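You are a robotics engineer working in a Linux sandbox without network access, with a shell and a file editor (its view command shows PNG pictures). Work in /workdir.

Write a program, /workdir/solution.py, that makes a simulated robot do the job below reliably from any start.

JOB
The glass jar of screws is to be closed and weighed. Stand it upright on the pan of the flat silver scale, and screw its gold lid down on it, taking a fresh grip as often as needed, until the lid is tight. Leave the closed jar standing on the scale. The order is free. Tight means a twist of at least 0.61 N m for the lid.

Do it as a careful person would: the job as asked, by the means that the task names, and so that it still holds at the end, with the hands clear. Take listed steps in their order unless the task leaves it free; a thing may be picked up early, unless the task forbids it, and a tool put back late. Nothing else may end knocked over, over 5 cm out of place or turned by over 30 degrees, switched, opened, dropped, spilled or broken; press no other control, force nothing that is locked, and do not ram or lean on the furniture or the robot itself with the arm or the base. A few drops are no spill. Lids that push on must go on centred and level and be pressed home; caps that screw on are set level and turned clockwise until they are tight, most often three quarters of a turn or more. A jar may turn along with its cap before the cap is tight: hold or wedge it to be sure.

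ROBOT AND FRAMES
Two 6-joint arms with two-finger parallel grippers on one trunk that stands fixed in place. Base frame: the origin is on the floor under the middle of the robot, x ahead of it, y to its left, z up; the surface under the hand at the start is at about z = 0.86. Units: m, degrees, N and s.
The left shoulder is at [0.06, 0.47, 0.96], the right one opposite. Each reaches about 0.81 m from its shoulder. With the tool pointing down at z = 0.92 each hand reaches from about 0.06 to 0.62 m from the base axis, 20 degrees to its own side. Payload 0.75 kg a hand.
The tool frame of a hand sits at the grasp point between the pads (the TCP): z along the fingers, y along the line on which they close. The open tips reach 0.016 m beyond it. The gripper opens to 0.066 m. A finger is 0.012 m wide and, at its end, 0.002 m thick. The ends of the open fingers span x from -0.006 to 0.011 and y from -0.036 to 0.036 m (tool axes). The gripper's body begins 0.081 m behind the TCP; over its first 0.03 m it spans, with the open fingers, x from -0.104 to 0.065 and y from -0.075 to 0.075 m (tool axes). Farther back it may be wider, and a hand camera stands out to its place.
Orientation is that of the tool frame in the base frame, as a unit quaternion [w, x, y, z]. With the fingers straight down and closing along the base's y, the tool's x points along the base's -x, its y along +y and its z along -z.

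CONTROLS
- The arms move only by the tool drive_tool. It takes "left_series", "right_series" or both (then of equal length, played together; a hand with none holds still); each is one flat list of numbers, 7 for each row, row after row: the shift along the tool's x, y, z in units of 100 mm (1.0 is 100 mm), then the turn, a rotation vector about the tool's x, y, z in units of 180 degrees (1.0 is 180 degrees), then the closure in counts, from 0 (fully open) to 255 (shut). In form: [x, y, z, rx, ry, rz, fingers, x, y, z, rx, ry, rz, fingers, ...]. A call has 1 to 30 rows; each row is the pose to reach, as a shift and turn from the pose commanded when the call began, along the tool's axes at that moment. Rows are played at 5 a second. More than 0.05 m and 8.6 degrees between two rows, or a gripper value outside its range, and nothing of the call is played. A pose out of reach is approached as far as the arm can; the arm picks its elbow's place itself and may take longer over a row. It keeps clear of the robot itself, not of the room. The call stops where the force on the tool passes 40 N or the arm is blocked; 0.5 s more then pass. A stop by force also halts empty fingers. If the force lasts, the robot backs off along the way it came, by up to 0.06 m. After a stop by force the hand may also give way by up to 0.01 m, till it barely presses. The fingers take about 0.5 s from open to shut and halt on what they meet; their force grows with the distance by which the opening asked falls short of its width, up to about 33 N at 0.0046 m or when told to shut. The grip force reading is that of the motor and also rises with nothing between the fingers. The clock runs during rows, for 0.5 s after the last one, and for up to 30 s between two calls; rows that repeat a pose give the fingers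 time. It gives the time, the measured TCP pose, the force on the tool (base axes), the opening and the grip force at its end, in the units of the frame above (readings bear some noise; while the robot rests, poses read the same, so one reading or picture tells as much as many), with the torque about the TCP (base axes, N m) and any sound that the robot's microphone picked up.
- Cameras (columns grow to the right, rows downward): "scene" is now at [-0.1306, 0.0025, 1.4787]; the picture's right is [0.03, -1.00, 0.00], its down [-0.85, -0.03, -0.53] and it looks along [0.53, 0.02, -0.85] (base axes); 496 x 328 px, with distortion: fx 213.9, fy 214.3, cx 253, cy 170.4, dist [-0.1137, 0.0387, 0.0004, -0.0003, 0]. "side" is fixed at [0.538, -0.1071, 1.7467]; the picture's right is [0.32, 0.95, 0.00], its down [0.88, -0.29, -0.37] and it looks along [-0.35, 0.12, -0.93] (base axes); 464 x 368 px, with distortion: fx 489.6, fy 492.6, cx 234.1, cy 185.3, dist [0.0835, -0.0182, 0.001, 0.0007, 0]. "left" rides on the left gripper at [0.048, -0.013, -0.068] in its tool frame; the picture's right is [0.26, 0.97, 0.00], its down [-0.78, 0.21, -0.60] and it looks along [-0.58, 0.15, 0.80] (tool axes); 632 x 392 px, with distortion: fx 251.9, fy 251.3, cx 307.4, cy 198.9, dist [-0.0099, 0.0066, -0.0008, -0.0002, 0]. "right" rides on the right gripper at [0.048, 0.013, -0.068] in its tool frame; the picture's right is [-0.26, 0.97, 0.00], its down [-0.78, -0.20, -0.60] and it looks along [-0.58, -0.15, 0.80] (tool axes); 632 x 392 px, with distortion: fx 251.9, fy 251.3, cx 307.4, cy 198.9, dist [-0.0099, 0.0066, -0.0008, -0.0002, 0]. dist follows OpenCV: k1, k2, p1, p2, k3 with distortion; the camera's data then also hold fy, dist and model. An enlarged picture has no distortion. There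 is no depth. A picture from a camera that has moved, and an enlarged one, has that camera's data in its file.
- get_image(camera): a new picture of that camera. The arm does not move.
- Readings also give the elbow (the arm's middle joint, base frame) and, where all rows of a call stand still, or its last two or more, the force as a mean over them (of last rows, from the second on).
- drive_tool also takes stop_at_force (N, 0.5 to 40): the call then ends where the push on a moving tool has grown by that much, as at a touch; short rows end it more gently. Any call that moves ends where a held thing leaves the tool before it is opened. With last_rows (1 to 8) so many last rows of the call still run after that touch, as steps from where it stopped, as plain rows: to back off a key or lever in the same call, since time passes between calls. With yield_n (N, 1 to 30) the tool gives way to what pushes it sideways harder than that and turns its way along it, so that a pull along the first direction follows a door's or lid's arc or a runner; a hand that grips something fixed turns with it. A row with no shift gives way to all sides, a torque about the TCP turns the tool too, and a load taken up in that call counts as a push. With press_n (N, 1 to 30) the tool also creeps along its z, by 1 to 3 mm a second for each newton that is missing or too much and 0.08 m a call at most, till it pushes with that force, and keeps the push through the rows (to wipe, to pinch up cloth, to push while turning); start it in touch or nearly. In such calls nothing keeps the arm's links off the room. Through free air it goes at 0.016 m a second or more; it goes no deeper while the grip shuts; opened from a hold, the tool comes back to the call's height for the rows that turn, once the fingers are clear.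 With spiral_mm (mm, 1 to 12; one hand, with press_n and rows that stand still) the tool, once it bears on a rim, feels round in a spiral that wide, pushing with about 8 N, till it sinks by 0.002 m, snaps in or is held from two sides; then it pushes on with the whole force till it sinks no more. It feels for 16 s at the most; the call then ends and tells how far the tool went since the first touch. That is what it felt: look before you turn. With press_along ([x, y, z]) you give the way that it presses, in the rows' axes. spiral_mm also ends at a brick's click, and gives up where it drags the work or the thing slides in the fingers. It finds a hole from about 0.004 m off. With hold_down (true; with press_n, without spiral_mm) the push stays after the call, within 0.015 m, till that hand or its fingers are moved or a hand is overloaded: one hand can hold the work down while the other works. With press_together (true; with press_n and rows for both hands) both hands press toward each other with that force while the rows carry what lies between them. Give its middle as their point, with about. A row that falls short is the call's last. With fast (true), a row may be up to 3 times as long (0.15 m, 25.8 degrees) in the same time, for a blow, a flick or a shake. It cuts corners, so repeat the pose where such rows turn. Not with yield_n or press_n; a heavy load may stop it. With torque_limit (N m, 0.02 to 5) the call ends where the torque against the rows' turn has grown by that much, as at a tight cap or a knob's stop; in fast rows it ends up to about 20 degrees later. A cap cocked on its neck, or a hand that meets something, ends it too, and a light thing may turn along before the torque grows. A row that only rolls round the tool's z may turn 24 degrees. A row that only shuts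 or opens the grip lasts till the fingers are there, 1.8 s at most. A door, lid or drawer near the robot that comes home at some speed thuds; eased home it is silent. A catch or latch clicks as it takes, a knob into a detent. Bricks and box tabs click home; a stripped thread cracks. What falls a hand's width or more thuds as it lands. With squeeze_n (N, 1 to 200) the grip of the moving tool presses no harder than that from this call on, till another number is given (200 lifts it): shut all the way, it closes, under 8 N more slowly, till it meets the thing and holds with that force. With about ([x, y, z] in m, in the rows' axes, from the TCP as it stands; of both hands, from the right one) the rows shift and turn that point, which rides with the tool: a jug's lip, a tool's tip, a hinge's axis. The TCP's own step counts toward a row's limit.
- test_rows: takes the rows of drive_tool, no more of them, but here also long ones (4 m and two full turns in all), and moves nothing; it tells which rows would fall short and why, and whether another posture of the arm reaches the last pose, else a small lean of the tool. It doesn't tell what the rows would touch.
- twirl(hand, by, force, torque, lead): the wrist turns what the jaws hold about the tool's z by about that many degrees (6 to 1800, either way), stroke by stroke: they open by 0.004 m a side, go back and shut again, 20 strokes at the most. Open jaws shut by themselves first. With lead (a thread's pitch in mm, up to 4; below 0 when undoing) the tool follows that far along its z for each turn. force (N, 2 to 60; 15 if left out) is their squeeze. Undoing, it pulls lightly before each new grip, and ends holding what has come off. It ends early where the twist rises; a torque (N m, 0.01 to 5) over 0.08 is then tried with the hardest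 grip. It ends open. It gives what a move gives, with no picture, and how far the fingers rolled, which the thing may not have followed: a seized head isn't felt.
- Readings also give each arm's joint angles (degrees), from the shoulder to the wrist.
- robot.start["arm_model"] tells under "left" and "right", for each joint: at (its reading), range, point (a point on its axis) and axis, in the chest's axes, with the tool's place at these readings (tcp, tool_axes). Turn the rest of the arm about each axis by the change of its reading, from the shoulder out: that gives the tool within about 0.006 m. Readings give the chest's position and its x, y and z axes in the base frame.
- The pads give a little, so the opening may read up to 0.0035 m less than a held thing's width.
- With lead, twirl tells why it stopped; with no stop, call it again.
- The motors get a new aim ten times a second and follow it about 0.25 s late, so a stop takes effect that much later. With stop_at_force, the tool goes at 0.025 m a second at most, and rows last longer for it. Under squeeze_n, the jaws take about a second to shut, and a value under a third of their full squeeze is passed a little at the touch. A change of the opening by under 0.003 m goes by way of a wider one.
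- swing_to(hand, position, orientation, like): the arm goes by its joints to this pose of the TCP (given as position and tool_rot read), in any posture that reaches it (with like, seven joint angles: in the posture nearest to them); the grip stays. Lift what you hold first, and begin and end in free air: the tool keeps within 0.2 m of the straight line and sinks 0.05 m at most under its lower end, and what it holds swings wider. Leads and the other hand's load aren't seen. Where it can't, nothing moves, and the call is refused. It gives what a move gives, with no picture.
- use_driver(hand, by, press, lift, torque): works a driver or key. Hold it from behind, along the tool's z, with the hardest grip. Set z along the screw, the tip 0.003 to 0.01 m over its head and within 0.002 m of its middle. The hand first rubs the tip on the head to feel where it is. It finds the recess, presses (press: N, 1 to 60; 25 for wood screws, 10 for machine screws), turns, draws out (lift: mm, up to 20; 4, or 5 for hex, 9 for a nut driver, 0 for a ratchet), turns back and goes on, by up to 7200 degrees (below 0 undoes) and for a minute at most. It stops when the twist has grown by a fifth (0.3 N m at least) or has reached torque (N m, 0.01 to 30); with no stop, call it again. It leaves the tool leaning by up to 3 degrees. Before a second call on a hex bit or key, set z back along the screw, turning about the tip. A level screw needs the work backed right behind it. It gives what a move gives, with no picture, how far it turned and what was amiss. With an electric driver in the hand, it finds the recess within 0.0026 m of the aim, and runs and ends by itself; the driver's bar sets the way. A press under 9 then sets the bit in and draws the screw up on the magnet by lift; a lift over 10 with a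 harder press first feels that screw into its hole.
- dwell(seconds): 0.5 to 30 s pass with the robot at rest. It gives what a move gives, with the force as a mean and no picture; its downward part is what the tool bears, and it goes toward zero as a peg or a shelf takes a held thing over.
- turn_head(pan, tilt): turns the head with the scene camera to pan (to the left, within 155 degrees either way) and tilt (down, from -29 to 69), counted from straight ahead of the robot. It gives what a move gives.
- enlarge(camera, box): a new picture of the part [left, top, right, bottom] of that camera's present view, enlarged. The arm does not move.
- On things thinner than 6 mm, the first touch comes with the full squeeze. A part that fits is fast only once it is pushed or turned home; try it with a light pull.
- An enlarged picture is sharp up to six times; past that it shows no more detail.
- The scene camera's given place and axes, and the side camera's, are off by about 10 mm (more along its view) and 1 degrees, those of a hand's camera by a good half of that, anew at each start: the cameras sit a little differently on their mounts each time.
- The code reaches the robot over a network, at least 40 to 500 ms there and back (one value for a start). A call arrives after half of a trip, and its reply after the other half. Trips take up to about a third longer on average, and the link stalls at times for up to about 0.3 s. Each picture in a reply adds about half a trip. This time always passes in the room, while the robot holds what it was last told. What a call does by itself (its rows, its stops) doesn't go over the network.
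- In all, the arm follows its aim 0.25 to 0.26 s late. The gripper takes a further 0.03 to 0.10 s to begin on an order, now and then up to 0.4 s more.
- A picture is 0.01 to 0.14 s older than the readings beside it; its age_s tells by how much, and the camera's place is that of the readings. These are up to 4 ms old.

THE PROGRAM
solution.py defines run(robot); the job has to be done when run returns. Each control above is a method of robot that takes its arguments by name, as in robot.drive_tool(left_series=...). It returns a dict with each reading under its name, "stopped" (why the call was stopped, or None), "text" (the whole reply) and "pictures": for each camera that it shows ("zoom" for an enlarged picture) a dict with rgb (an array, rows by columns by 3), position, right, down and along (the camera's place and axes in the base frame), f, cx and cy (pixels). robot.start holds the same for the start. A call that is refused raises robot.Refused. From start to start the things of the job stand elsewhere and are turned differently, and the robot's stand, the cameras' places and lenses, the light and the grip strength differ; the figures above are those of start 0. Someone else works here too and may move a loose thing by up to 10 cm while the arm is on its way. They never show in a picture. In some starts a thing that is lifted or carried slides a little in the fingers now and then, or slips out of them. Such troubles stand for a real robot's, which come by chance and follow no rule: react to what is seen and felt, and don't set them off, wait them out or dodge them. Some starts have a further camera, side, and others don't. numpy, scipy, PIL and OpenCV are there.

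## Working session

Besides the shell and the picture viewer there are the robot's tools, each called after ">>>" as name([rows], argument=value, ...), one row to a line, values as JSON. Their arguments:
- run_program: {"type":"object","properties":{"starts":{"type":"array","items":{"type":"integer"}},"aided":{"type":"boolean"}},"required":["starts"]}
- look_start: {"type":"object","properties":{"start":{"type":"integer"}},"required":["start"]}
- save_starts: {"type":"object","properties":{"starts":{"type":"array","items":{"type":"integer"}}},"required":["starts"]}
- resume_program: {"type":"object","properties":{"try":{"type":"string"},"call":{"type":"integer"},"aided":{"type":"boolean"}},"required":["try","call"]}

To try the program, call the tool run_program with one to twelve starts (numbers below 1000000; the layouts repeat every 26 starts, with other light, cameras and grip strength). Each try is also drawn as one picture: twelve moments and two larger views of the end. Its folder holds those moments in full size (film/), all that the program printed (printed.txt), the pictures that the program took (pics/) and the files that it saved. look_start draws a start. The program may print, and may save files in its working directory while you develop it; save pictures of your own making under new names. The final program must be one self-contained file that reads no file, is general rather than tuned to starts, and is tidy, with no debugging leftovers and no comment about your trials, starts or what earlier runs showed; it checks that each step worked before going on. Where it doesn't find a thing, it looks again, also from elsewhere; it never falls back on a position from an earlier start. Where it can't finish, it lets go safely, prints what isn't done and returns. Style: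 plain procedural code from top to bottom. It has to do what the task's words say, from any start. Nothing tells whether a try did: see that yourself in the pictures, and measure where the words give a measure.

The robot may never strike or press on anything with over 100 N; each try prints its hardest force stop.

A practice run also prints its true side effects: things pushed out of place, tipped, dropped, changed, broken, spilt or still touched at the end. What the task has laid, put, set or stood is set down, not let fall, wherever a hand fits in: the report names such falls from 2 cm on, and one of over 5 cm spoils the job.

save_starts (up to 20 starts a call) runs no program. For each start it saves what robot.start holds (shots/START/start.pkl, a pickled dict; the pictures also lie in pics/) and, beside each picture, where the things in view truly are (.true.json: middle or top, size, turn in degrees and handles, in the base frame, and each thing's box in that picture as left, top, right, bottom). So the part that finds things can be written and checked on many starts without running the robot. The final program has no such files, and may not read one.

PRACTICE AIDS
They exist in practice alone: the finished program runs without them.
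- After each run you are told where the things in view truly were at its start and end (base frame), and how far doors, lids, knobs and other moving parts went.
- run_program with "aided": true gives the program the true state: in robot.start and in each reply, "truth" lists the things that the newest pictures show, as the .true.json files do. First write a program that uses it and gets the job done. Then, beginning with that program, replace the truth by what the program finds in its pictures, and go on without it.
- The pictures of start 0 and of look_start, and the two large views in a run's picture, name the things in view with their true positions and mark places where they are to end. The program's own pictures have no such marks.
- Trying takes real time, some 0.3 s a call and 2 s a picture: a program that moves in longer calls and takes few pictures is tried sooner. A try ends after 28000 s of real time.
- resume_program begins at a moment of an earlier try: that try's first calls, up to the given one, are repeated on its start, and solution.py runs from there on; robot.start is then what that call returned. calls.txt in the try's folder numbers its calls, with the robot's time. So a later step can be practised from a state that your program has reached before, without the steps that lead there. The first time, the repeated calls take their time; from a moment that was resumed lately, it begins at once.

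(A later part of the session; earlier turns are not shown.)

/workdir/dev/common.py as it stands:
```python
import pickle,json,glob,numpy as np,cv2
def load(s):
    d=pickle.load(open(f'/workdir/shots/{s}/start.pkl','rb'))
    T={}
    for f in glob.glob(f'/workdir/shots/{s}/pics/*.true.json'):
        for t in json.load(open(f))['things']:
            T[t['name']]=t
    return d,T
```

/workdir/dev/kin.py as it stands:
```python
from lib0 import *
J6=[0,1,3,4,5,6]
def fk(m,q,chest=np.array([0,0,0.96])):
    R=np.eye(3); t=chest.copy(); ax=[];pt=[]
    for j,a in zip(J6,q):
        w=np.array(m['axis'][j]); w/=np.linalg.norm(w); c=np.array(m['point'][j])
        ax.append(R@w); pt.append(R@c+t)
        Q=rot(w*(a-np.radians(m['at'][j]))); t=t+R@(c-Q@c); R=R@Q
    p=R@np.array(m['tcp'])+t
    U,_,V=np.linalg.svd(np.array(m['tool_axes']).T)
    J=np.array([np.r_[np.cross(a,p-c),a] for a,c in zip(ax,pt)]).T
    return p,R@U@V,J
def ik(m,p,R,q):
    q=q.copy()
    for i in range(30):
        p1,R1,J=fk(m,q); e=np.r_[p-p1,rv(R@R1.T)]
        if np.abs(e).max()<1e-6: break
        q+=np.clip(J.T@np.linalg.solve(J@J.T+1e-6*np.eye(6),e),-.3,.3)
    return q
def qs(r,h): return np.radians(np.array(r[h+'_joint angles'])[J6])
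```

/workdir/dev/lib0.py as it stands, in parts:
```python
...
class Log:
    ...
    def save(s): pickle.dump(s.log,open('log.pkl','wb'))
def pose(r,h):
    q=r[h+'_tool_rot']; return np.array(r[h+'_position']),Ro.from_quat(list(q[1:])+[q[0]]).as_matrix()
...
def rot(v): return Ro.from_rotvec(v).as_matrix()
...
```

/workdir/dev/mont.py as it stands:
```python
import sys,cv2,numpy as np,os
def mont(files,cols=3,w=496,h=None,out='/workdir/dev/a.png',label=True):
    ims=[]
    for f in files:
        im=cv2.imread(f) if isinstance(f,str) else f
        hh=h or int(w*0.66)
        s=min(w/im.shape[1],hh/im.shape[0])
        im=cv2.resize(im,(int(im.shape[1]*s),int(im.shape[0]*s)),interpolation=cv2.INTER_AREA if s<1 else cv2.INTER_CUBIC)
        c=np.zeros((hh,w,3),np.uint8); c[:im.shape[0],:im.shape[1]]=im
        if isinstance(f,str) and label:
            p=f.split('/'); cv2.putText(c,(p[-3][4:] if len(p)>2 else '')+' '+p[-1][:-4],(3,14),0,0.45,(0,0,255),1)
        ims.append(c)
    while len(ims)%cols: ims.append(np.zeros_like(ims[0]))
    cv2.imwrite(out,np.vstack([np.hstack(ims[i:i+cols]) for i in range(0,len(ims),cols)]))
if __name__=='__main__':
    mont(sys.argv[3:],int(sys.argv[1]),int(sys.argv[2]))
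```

View /workdir/dev/a.png

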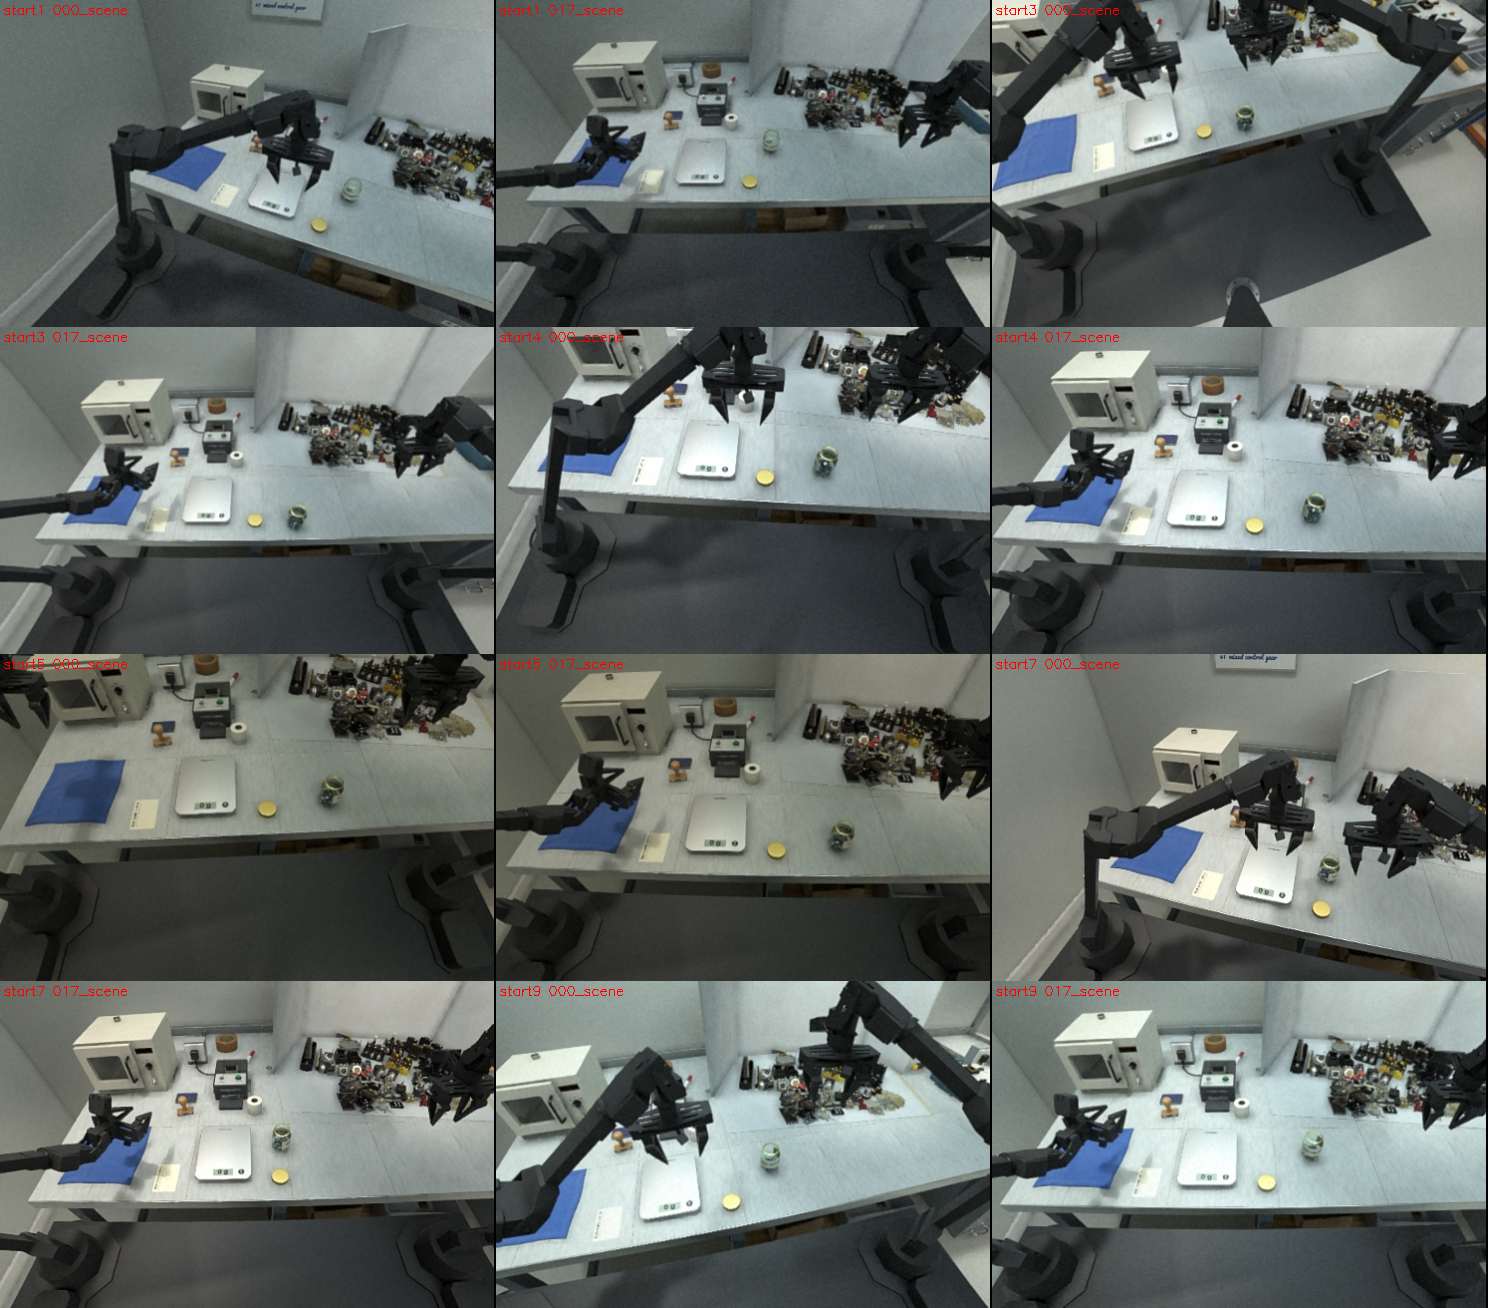

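```bash
cd /workdir; python3 dev/mont.py 3 496 runs/010_start1/pics/0{18,19,20,21,22}*.png runs/010_start7/pics/0{18,20,21,22}*.png; cd dev; python3 -c "
from common import *
for s in range(26):
    d,T=load(s)
    g=lambda n:np.round(T[n]['centre'][:2],3) if n in T else None
    j=T.get('screw jar'); 
    sh=np.array([.06,-.47]); sl=np.array([.06,.47])
    f=lambda n,x:round(np.linalg.norm(np.array(T[n]['centre'][:2])-x),3) if n in T else None
    print(s,'scale',g('kitchen scale'),'lid',g('lid'),'jar',g('screw jar'),'jar dR',f('screw jar',sh),'dL',f('screw jar',sl),'lid dR',f('lid',sh),'dL',f('lid',sl),'scale dR',f('kitchen scale',sh),'dL',f('kitchen scale',sl))
print(d['arm_model']['right'])
print(T['screw jar'],T['kitchen scale'])
"
```

```text
0 scale [0.4 0.1] lid [ 0.3  -0.07] jar [ 0.33 -0.19] jar dR 0.389 dL 0.713 lid dR 0.466 dL 0.591 scale dR 0.664 dL 0.502
1 scale [0.45 0.15] lid [ 0.35 -0.02] jar [ 0.514 -0.104] jar dR 0.583 dL 0.732 lid dR 0.535 dL 0.569 scale dR 0.732 dL 0.504
2 scale [0.4  0.15] lid [ 0.3  -0.02] jar [ 0.372 -0.142] jar dR 0.453 dL 0.687 lid dR 0.51 dL 0.546 scale dR 0.707 dL 0.467
3 scale [0.4  0.15] lid [ 0.3  -0.02] jar [ 0.289 -0.159] jar dR 0.386 dL 0.669 lid dR 0.51 dL 0.546 scale dR 0.707 dL 0.467
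4 scale [0.4  0.15] lid [ 0.3  -0.02] jar [ 0.344 -0.19 ] jar dR 0.399 dL 0.719 lid dR 0.51 dL 0.546 scale dR 0.707 dL 0.467
5 scale None lid None jar [ 0.328 -0.248] jar dR 0.348 dL 0.766 lid dR None dL None scale dR None dL None
6 scale [0.5 0.1] lid [ 0.4  -0.07] jar [ 0.513 -0.107] jar dR 0.58 dL 0.734 lid dR 0.525 dL 0.638 scale dR 0.72 dL 0.575
7 scale [0.4 0.1] lid [ 0.3  -0.07] jar [ 0.423 -0.081] jar dR 0.532 dL 0.66 lid dR 0.466 dL 0.591 scale dR 0.664 dL 0.502
8 scale [0.4  0.15] lid [ 0.3  -0.02] jar [ 0.281 -0.16 ] jar dR 0.381 dL 0.668 lid dR 0.51 dL 0.546 scale dR 0.707 dL 0.467
9 scale [0.4 0.1] lid [ 0.3  -0.07] jar [ 0.412 -0.213] jar dR 0.436 dL 0.768 lid dR 0.466 dL 0.591 scale dR 0.664 dL 0.502
10 scale [0.4 0.2] lid [0.3  0.03] jar [ 0.491 -0.024] jar dR 0.62 dL 0.656 lid dR 0.555 dL 0.501 scale dR 0.751 dL 0.434
11 scale [0.4 0.1] lid [ 0.3  -0.07] jar [ 0.294 -0.151] jar dR 0.396 dL 0.664 lid dR 0.466 dL 0.591 scale dR 0.664 dL 0.502
12 scale [0.4 0.1] lid [ 0.3  -0.07] jar [ 0.313 -0.183] jar dR 0.383 dL 0.7 lid dR 0.466 dL 0.591 scale dR 0.664 dL 0.502
13 scale [0.4 0.1] lid [ 0.3  -0.07] jar [ 0.425 -0.046] jar dR 0.559 dL 0.632 lid dR 0.466 dL 0.591 scale dR 0.664 dL 0.502
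14 scale [0.4  0.15] lid [ 0.3  -0.02] jar [ 0.307 -0.194] jar dR 0.37 dL 0.708 lid dR 0.51 dL 0.546 scale dR 0.707 dL 0.467
15 scale None lid [ 0.35 -0.12] jar [ 0.396 -0.242] jar dR 0.406 dL 0.787 lid dR 0.455 dL 0.657 scale dR None dL None
16 scale [0.45 0.1 ] lid [ 0.35 -0.07] jar [ 0.429 -0.248] jar dR 0.431 dL 0.807 lid dR 0.494 dL 0.613 scale dR 0.691 dL 0.538
17 scale [0.4  0.15] lid [ 0.3  -0.02] jar [ 0.485 -0.031] jar dR 0.611 dL 0.657 lid dR 0.51 dL 0.546 scale dR 0.707 dL 0.467
18 scale None lid [ 0.3  -0.07] jar [ 0.444 -0.218] jar dR 0.459 dL 0.788 lid dR 0.466 dL 0.591 scale dR None dL None
19 scale [0.4  0.05] lid [ 0.3  -0.12] jar [ 0.443 -0.107] jar dR 0.528 dL 0.693 lid dR 0.424 dL 0.637 scale dR 0.621 dL 0.54
20 scale None lid [ 0.3  -0.07] jar [ 0.262 -0.159] jar dR 0.371 dL 0.661 lid dR 0.466 dL 0.591 scale dR None dL None
21 scale [0.4  0.15] lid [ 0.3  -0.02] jar [0.417 0.009] jar dR 0.597 dL 0.583 lid dR 0.51 dL 0.546 scale dR 0.707 dL 0.467
22 scale [0.4 0.1] lid [ 0.3  -0.07] jar [ 0.396 -0.151] jar dR 0.463 dL 0.706 lid dR 0.466 dL 0.591 scale dR 0.664 dL 0.502
23 scale [0.4 0.1] lid [ 0.3  -0.07] jar [ 0.327 -0.185] jar dR 0.391 dL 0.707 lid dR 0.466 dL 0.591 scale dR 0.664 dL 0.502
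24 scale None lid None jar [ 0.287 -0.241] jar dR 0.322 dL 0.746 lid dR None dL None scale dR None dL None
25 scale [0.4  0.15] lid [ 0.3  -0.02] jar [ 0.426 -0.164] jar dR 0.477 dL 0.732 lid dR 0.51 dL 0.546 scale dR 0.707 dL 0.467
{'at': [49.35, 1.3, 0.0, 79.86, 0.03, 99.44, 49.26], 'range': [[-175.0, 175.0], [-104.0, 70.0], [0.0, 0.0], [2.0, 178.0], [-175.0, 175.0], [-105.0, 126.0], [-175.0, 175.0]], 'point': [[0.06, -0.47, -0.048], [0.06, -0.47, 0.0], [0.06, -0.47, 0.0], [0.1032, -0.4196, 0.2986], [0.232, -0.2697, 0.3293], [0.2963, -0.1947, 0.3447], [0.2956, -0.1955, 0.2399]], 'axis': [[0.0, 0.0, 1.0], [-0.7587, 0.6514, 0.0], [0.0, 0.0, 0.0], [-0.7587, 0.6514, 0.0], [0.6437, 0.7497, 0.1537], [-0.7588, 0.6514, 0.0005], [-0.0073, -0.0076, -0.9999]], 'slides': [False, False, False, False, False, False, False], 'tcp': [0.295, -0.1963, 0.1449], 'tool_axes': [[-1.0, -0.0009, 0.0065], [-0.001, 1.0, -0.0076], [-0.0065, -0.0076, -1.0]]}
{'name': 'screw jar', 'centre': [0.426, -0.164, 0.906], 'size': [0.06, 0.06, 0.093], 'yaw': 18.0, 'tilt': 0, 'foot_top_z': [0.86, 0.953], 'box': [23, 117, 122, 155]} {'name': 'kitchen scale', 'centre': [0.4, 0.15, 0.869], 'size': [0.17, 0.22, 0.018], 'yaw': -90.0, 'tilt': 0, 'foot_top_z': [0.86, 0.878], 'box': [272, 74, 433, 233]}
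```

View /workdir/dev/a.png

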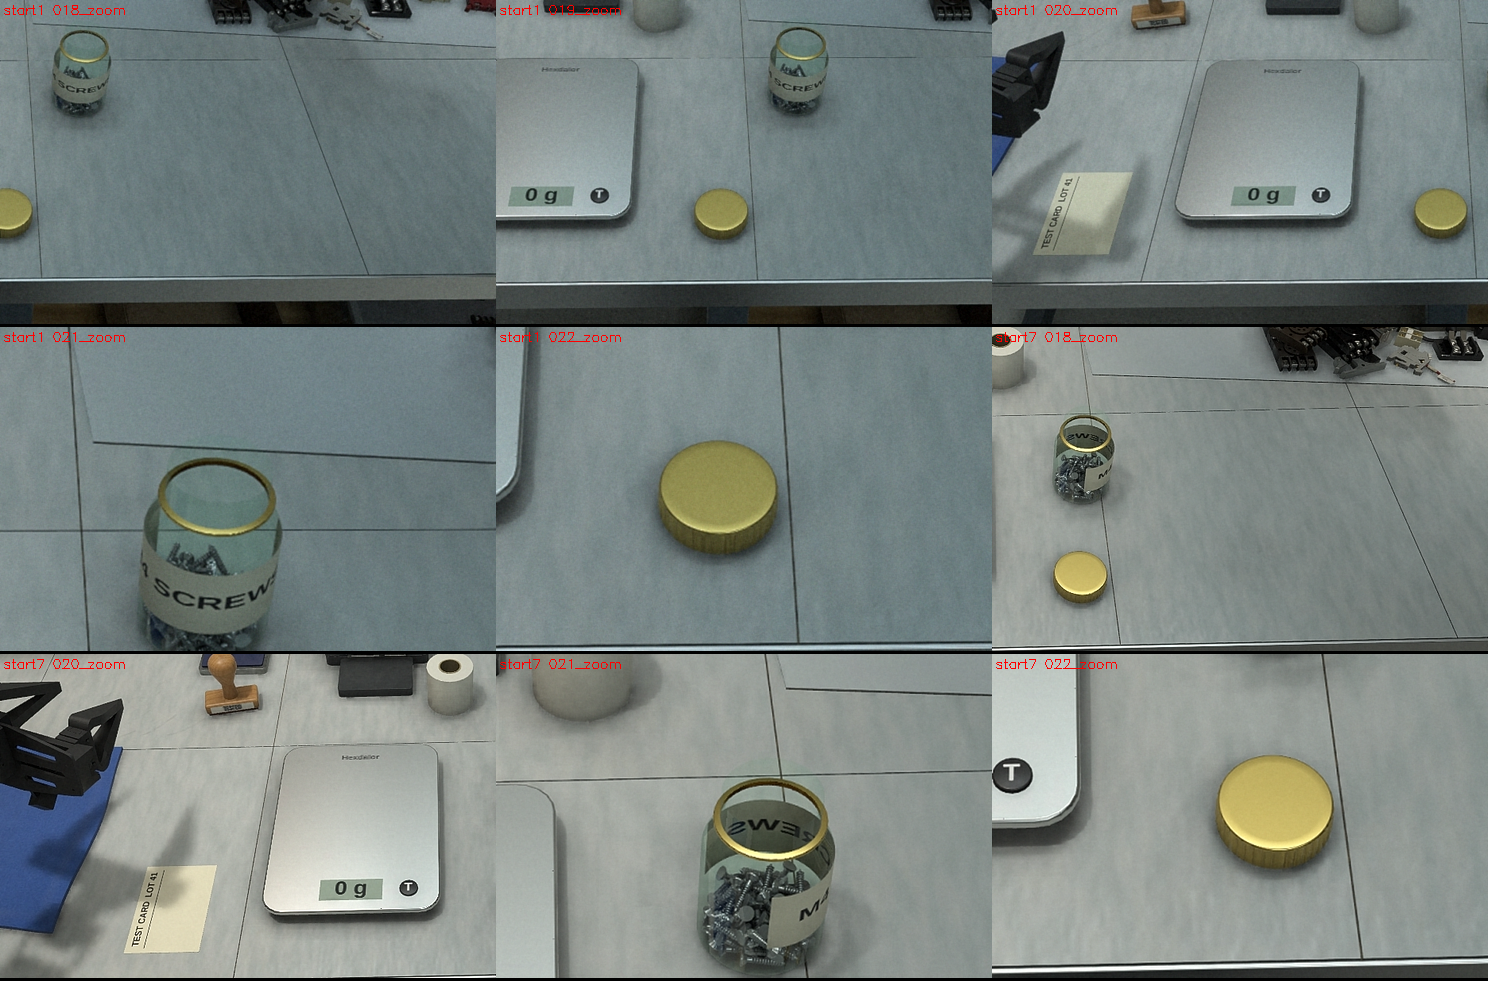

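```bash
cd /workdir/dev; cat > an3.py <<'E'
from kin import *
import glob
rows_=[]
for f in sorted(glob.glob('/workdir/runs/010_start*/log.pkl')):
    L=pickle.load(open(f,'rb')); M=L[0][2]['arm_model']; C={}
    D=[]
    for n,k,r in L[1:]:
        if n=='swing_to':
            o=k['orientation']; h=k['hand']; C[h]=(np.array(k['position']),Ro.from_quat(o[1:]+o[:1]).as_matrix())
        elif n=='drive_tool':
            if 'left_series' in k and 'right_series' in k: continue
            h='left' if 'left_series' in k else 'right'; row=np.array(k[h+'_series'][-7:]); p,R=C[h]; C[h]=(p+R@row[:3]/10,R@rot(row[3:6]*np.pi))
        else: continue
        m=M[h]; q=ik(m,*pose(r,h),qs(r,h)); c=ik(m,*C[h],q); J=fk(m,q)[2]
        tau=J.T@np.r_[r[h+'_force'],r[h+'_ft_torque']]
        D.append(np.r_[h=='left',np.degrees(q),np.degrees(c-q),tau])
    D=np.array(D); rows_.append(D)
    if 'start4' in f: print(D.round(2))
D=np.vstack(rows_); np.save('lag.npy',D)
for j in range(6):
    q=np.radians(D[:,1:7]); 
    A=np.c_[D[:,13+j],np.ones(len(D)),np.sin(q[:,1]+0.197),np.sin(q[:,1]+q[:,2]),np.sin(q[:,1]+q[:,2]+q[:,4])]
    x,*_=np.linalg.lstsq(A,D[:,7+j],rcond=None); print(j,x.round(3),'res',(A@x-D[:,7+j]).std().round(3),'lag sd',D[:,7+j].std().round(3))
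E
python3 an3.py
```

```text
[[  0.     5.25 -18.54 102.63   0.09  97.67   0.52  -0.25  -1.63   0.34  -0.09  -0.42  -0.56   0.2    0.09  -3.59   0.26  -1.84   0.02]
 [  0.     6.88 -18.13 101.64   1.7   98.94   1.91   0.12  -0.03  -0.67   0.3    0.31   0.05  -0.24   0.39   3.58  -0.4    1.46  -0.01]
 [  0.     3.23 -20.77 104.74  -1.84  95.76  -1.71  -0.23  -1.4    0.23  -0.15  -0.51  -0.34   0.47   0.1   -3.87   0.41  -1.98  -0.  ]
 [  0.     7.05 -18.35 101.92   1.82  98.86   1.86  -0.05   0.18  -0.96   0.19   0.39   0.1   -0.22   0.4    3.6   -0.4    1.45  -0.02]
 [  0.     3.3  -20.65 104.8   -1.85  95.35  -1.85  -0.3   -1.51   0.17  -0.15  -0.11  -0.19   0.56   0.08  -3.15   0.48  -2.08   0.04]
 [  1.    19.93 -13.54 146.77  -0.55 -31.24   0.43   0.06  -1.42   0.11   0.55  -0.63  -0.48   0.7    2.71  -1.62  -0.11   0.51   0.07]
 [  1.    22.11 -12.65 145.4    2.61 -30.02   1.23  -0.12  -0.31  -0.52  -0.62   0.16   0.72  -0.62  -0.89   3.03   0.09   0.34  -0.09]
 [  1.    18.69 -15.81 148.66  -0.69 -32.7   -2.87  -0.71  -1.15   0.22  -1.32  -1.17   0.82   0.32   2.11  -1.72   0.01   0.39   0.09]
 [  1.    21.85 -13.01 145.94   1.8  -30.36   1.84   0.13   0.05  -1.07   0.19   0.5    0.12  -0.76  -0.79   2.35   0.07   0.24  -0.14]
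 [  1.    18.2  -15.7  148.78  -1.61 -33.12  -2.05  -0.21  -1.26   0.1   -0.39  -0.75   0.     0.18   2.87  -1.05   0.04   0.69   0.09]
 [  0.    34.85  30.72  52.4   -0.16  97.94  -0.12   0.14  -0.38  -0.58   0.16  -0.05   0.08  -0.28   2.4    5.77  -0.24   4.08  -0.05]
 [  0.    36.95  32.59  50.55   1.67  99.84   1.99   0.05  -0.25  -0.73   0.33   0.04  -0.03  -0.2    2.42   5.86  -0.27   4.23  -0.01]
 [  0.    33.3   30.75  54.03  -2.15  96.11  -1.87  -0.3   -2.41  -0.21   0.16  -0.23  -0.17   0.7   -1.54  -6.39   0.29  -5.08   0.02]
 [  0.    36.92  32.43  50.94   1.89  99.54   1.86   0.08  -0.1   -1.12   0.12   0.34   0.1   -0.18   2.25   5.62  -0.26   4.09  -0.04]
 [  0.    33.13  31.13  53.26  -1.76  96.62  -1.9   -0.13  -2.8    0.57  -0.24  -0.74  -0.14  -0.25  -1.11  -5.76  -0.06  -4.79   0.01]
 [  0.    44.62   7.78  92.12  -0.97  79.19 -59.95   0.27  -2.58   0.56   0.19  -0.52   0.02  -0.34  -0.01  -4.83  -0.25  -3.18   0.04]
 [  0.    44.57   7.79  92.25   0.3   79.21  29.88   0.03  -0.15  -0.16  -0.06  -0.05   0.46   0.44  -1.18  -0.48   0.09   0.37  -0.02]
 [  0.    44.67   8.7   92.02  -0.1   79.47 119.95  -0.08  -0.25  -0.51   0.09   0.09   0.45   0.29   0.05   2.43   0.1    1.72  -0.06]
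 [  0.     3.92 -11.62  94.87   1.02  96.38   4.1   -0.06  -1.6   -0.64   0.13   0.17  -0.02   0.21   2.23   1.92   0.21  -0.56   0.05]
 [  1.    69.84  34.29  85.55   0.14 -28.35  -0.25   0.15  -0.17  -0.8   -0.14  -0.47   0.2    0.21  -2.57   1.64  -0.04  -0.59  -0.02]
 [  1.    72.08  36.39  83.55   2.98 -26.85   1.03  -0.09  -0.27  -0.8   -0.98   0.03   0.92  -0.83  -3.23   1.44  -0.02  -0.74  -0.15]
 [  1.    68.06  35.15  86.16  -2.27 -30.08  -1.71  -0.07  -3.03   0.59   0.27  -0.74  -0.34   0.27   5.27  -0.54   0.01   1.36   0.03]
 [  1.    71.99  36.24  83.59   2.15 -26.6    1.56   0.    -0.12  -0.85  -0.15  -0.22   0.39  -0.13  -3.21   1.17  -0.1   -0.77  -0.13]
 [  1.    68.28  34.84  86.72  -1.59 -29.94  -2.13  -0.29  -2.72   0.03  -0.41  -0.88   0.08   0.65   5.76  -0.07   0.02   1.56   0.1 ]]
0 [-0.209  0.445  0.188 -0.498 -0.169] res 0.171 lag sd 0.211
1 [-0.157  2.52  -0.182 -3.441 -0.67 ] res 0.907 lag sd 0.98
2 [-0.103  1.945  0.149 -2.28  -0.521] res 0.306 lag sd 0.498
3 [-0.475 -0.946 -0.025  1.018  0.036] res 0.372 lag sd 0.399
4 [ 0.045 -1.332 -0.101  1.309  0.057] res 0.341 lag sd 0.37
5 [-2.798  1.634  0.111 -1.68  -0.257] res 0.33 lag sd 0.379
```

```bash
cd /workdir/dev; sed -i "s/tau=J.T@np.r_\[r\[h+'_force'\],r\[h+'_ft_torque'\]\]/tau=J.T@np.r_[r[h+'_force'],np.array(r[h+'_ft_torque'])+np.cross(-0.2*pose(r,h)[1][:,2],r[h+'_force'])]/" an3.py; python3 an3.py
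```

```text
[[  0.     5.25 -18.54 102.63   0.09  97.67   0.52  -0.25  -1.63   0.34  -0.09  -0.42  -0.56   0.21   2.29  -1.38   0.08   0.36   0.02]
 [  0.     6.88 -18.13 101.64   1.7   98.94   1.91   0.12  -0.03  -0.67   0.3    0.31   0.05  -0.31  -1.44   1.75  -0.12  -0.37  -0.01]
 [  0.     3.23 -20.77 104.74  -1.84  95.76  -1.71  -0.23  -1.4    0.23  -0.15  -0.51  -0.34   0.39   2.49  -1.48   0.12   0.41  -0.  ]
 [  0.     7.05 -18.35 101.92   1.82  98.86   1.86  -0.05   0.18  -0.96   0.19   0.39   0.1   -0.29  -1.43   1.77  -0.13  -0.38  -0.02]
 [  0.     3.3  -20.65 104.8   -1.85  95.35  -1.85  -0.3   -1.51   0.17  -0.15  -0.11  -0.19   0.49   2.08  -1.15   0.08  -0.08   0.04]
 [  1.    19.93 -13.54 146.77  -0.55 -31.24   0.43   0.06  -1.42   0.11   0.55  -0.63  -0.48   0.34   2.58  -1.75   0.08   0.38   0.07]
 [  1.    22.11 -12.65 145.4    2.61 -30.02   1.23  -0.12  -0.31  -0.52  -0.62   0.16   0.72  -0.26  -1.52   2.41  -0.11  -0.27  -0.09]
 [  1.    18.69 -15.81 148.66  -0.69 -32.7   -2.87  -0.71  -1.15   0.22  -1.32  -1.17   0.82   0.11   2.13  -1.71   0.13   0.41   0.09]
 [  1.    21.85 -13.01 145.94   1.8  -30.36   1.84   0.13   0.05  -1.07   0.19   0.5    0.12  -0.33  -1.24   1.9   -0.15  -0.2   -0.14]
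 [  1.    18.2  -15.7  148.78  -1.61 -33.12  -2.05  -0.21  -1.26   0.1   -0.39  -0.75   0.     0.08   2.45  -1.46   0.1    0.28   0.09]
 [  0.    34.85  30.72  52.4   -0.16  97.94  -0.12   0.14  -0.38  -0.58   0.16  -0.05   0.08  -0.26  -2.04   1.33  -0.12  -0.37  -0.05]
 [  0.    36.95  32.59  50.55   1.67  99.84   1.99   0.05  -0.25  -0.73   0.33   0.04  -0.03  -0.34  -2.2    1.24  -0.11  -0.39  -0.01]
 [  0.    33.3   30.75  54.03  -2.15  96.11  -1.87  -0.3   -2.41  -0.21   0.16  -0.23  -0.17   0.5    3.93  -0.91   0.11   0.4    0.02]
 [  0.    36.92  32.43  50.94   1.89  99.54   1.86   0.08  -0.1   -1.12   0.12   0.34   0.1   -0.34  -2.2    1.17  -0.08  -0.37  -0.04]
 [  0.    33.13  31.13  53.26  -1.76  96.62  -1.9   -0.13  -2.8    0.57  -0.24  -0.74  -0.14  -0.41   4.05  -0.61   0.11   0.37   0.01]
 [  0.    44.62   7.78  92.12  -0.97  79.19 -59.95   0.27  -2.58   0.56   0.19  -0.52   0.02  -0.39   3.51  -1.31  -0.06   0.33   0.04]
 [  0.    44.57   7.79  92.25   0.3   79.21  29.88   0.03  -0.15  -0.16  -0.06  -0.05   0.46   0.44  -1.44  -0.74  -0.12   0.11  -0.02]
 [  0.    44.67   8.7   92.02  -0.1   79.47 119.95  -0.08  -0.25  -0.51   0.09   0.09   0.45   0.3   -1.66   0.72  -0.02   0.    -0.06]
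 [  0.     3.92 -11.62  94.87   1.02  96.38   4.1   -0.06  -1.6   -0.64   0.13   0.17  -0.02   0.21   2.43   2.12   0.06  -0.36   0.05]
 [  1.    69.84  34.29  85.55   0.14 -28.35  -0.25   0.15  -0.17  -0.8   -0.14  -0.47   0.2    0.15  -2.32   1.89  -0.01  -0.34  -0.02]
 [  1.    72.08  36.39  83.55   2.98 -26.85   1.03  -0.09  -0.27  -0.8   -0.98   0.03   0.92  -0.51  -2.86   1.81  -0.16  -0.36  -0.15]
 [  1.    68.06  35.15  86.16  -2.27 -30.08  -1.71  -0.07  -3.03   0.59   0.27  -0.74  -0.34   0.24   4.22  -1.59   0.04   0.31   0.03]
 [  1.    71.99  36.24  83.59   2.15 -26.6    1.56   0.    -0.12  -0.85  -0.15  -0.22   0.39  -0.04  -2.83   1.55  -0.14  -0.39  -0.13]
 [  1.    68.28  34.84  86.72  -1.59 -29.94  -2.13  -0.29  -2.72   0.03  -0.41  -0.88   0.08   0.47   4.59  -1.24   0.13   0.4    0.1 ]]
0 [-0.277  0.14   0.165 -0.198 -0.092] res 0.171 lag sd 0.211
1 [-0.39  -0.577 -0.869  0.     0.036] res 0.188 lag sd 0.98
2 [-0.255 -0.066  0.023 -0.187 -0.118] res 0.232 lag sd 0.498
3 [-0.603 -0.404  0.014  0.46  -0.075] res 0.383 lag sd 0.399
4 [-0.709 -0.235 -0.099  0.184 -0.108] res 0.243 lag sd 0.37
5 [-2.794  1.631  0.11  -1.676 -0.256] res 0.329 lag sd 0.379
```

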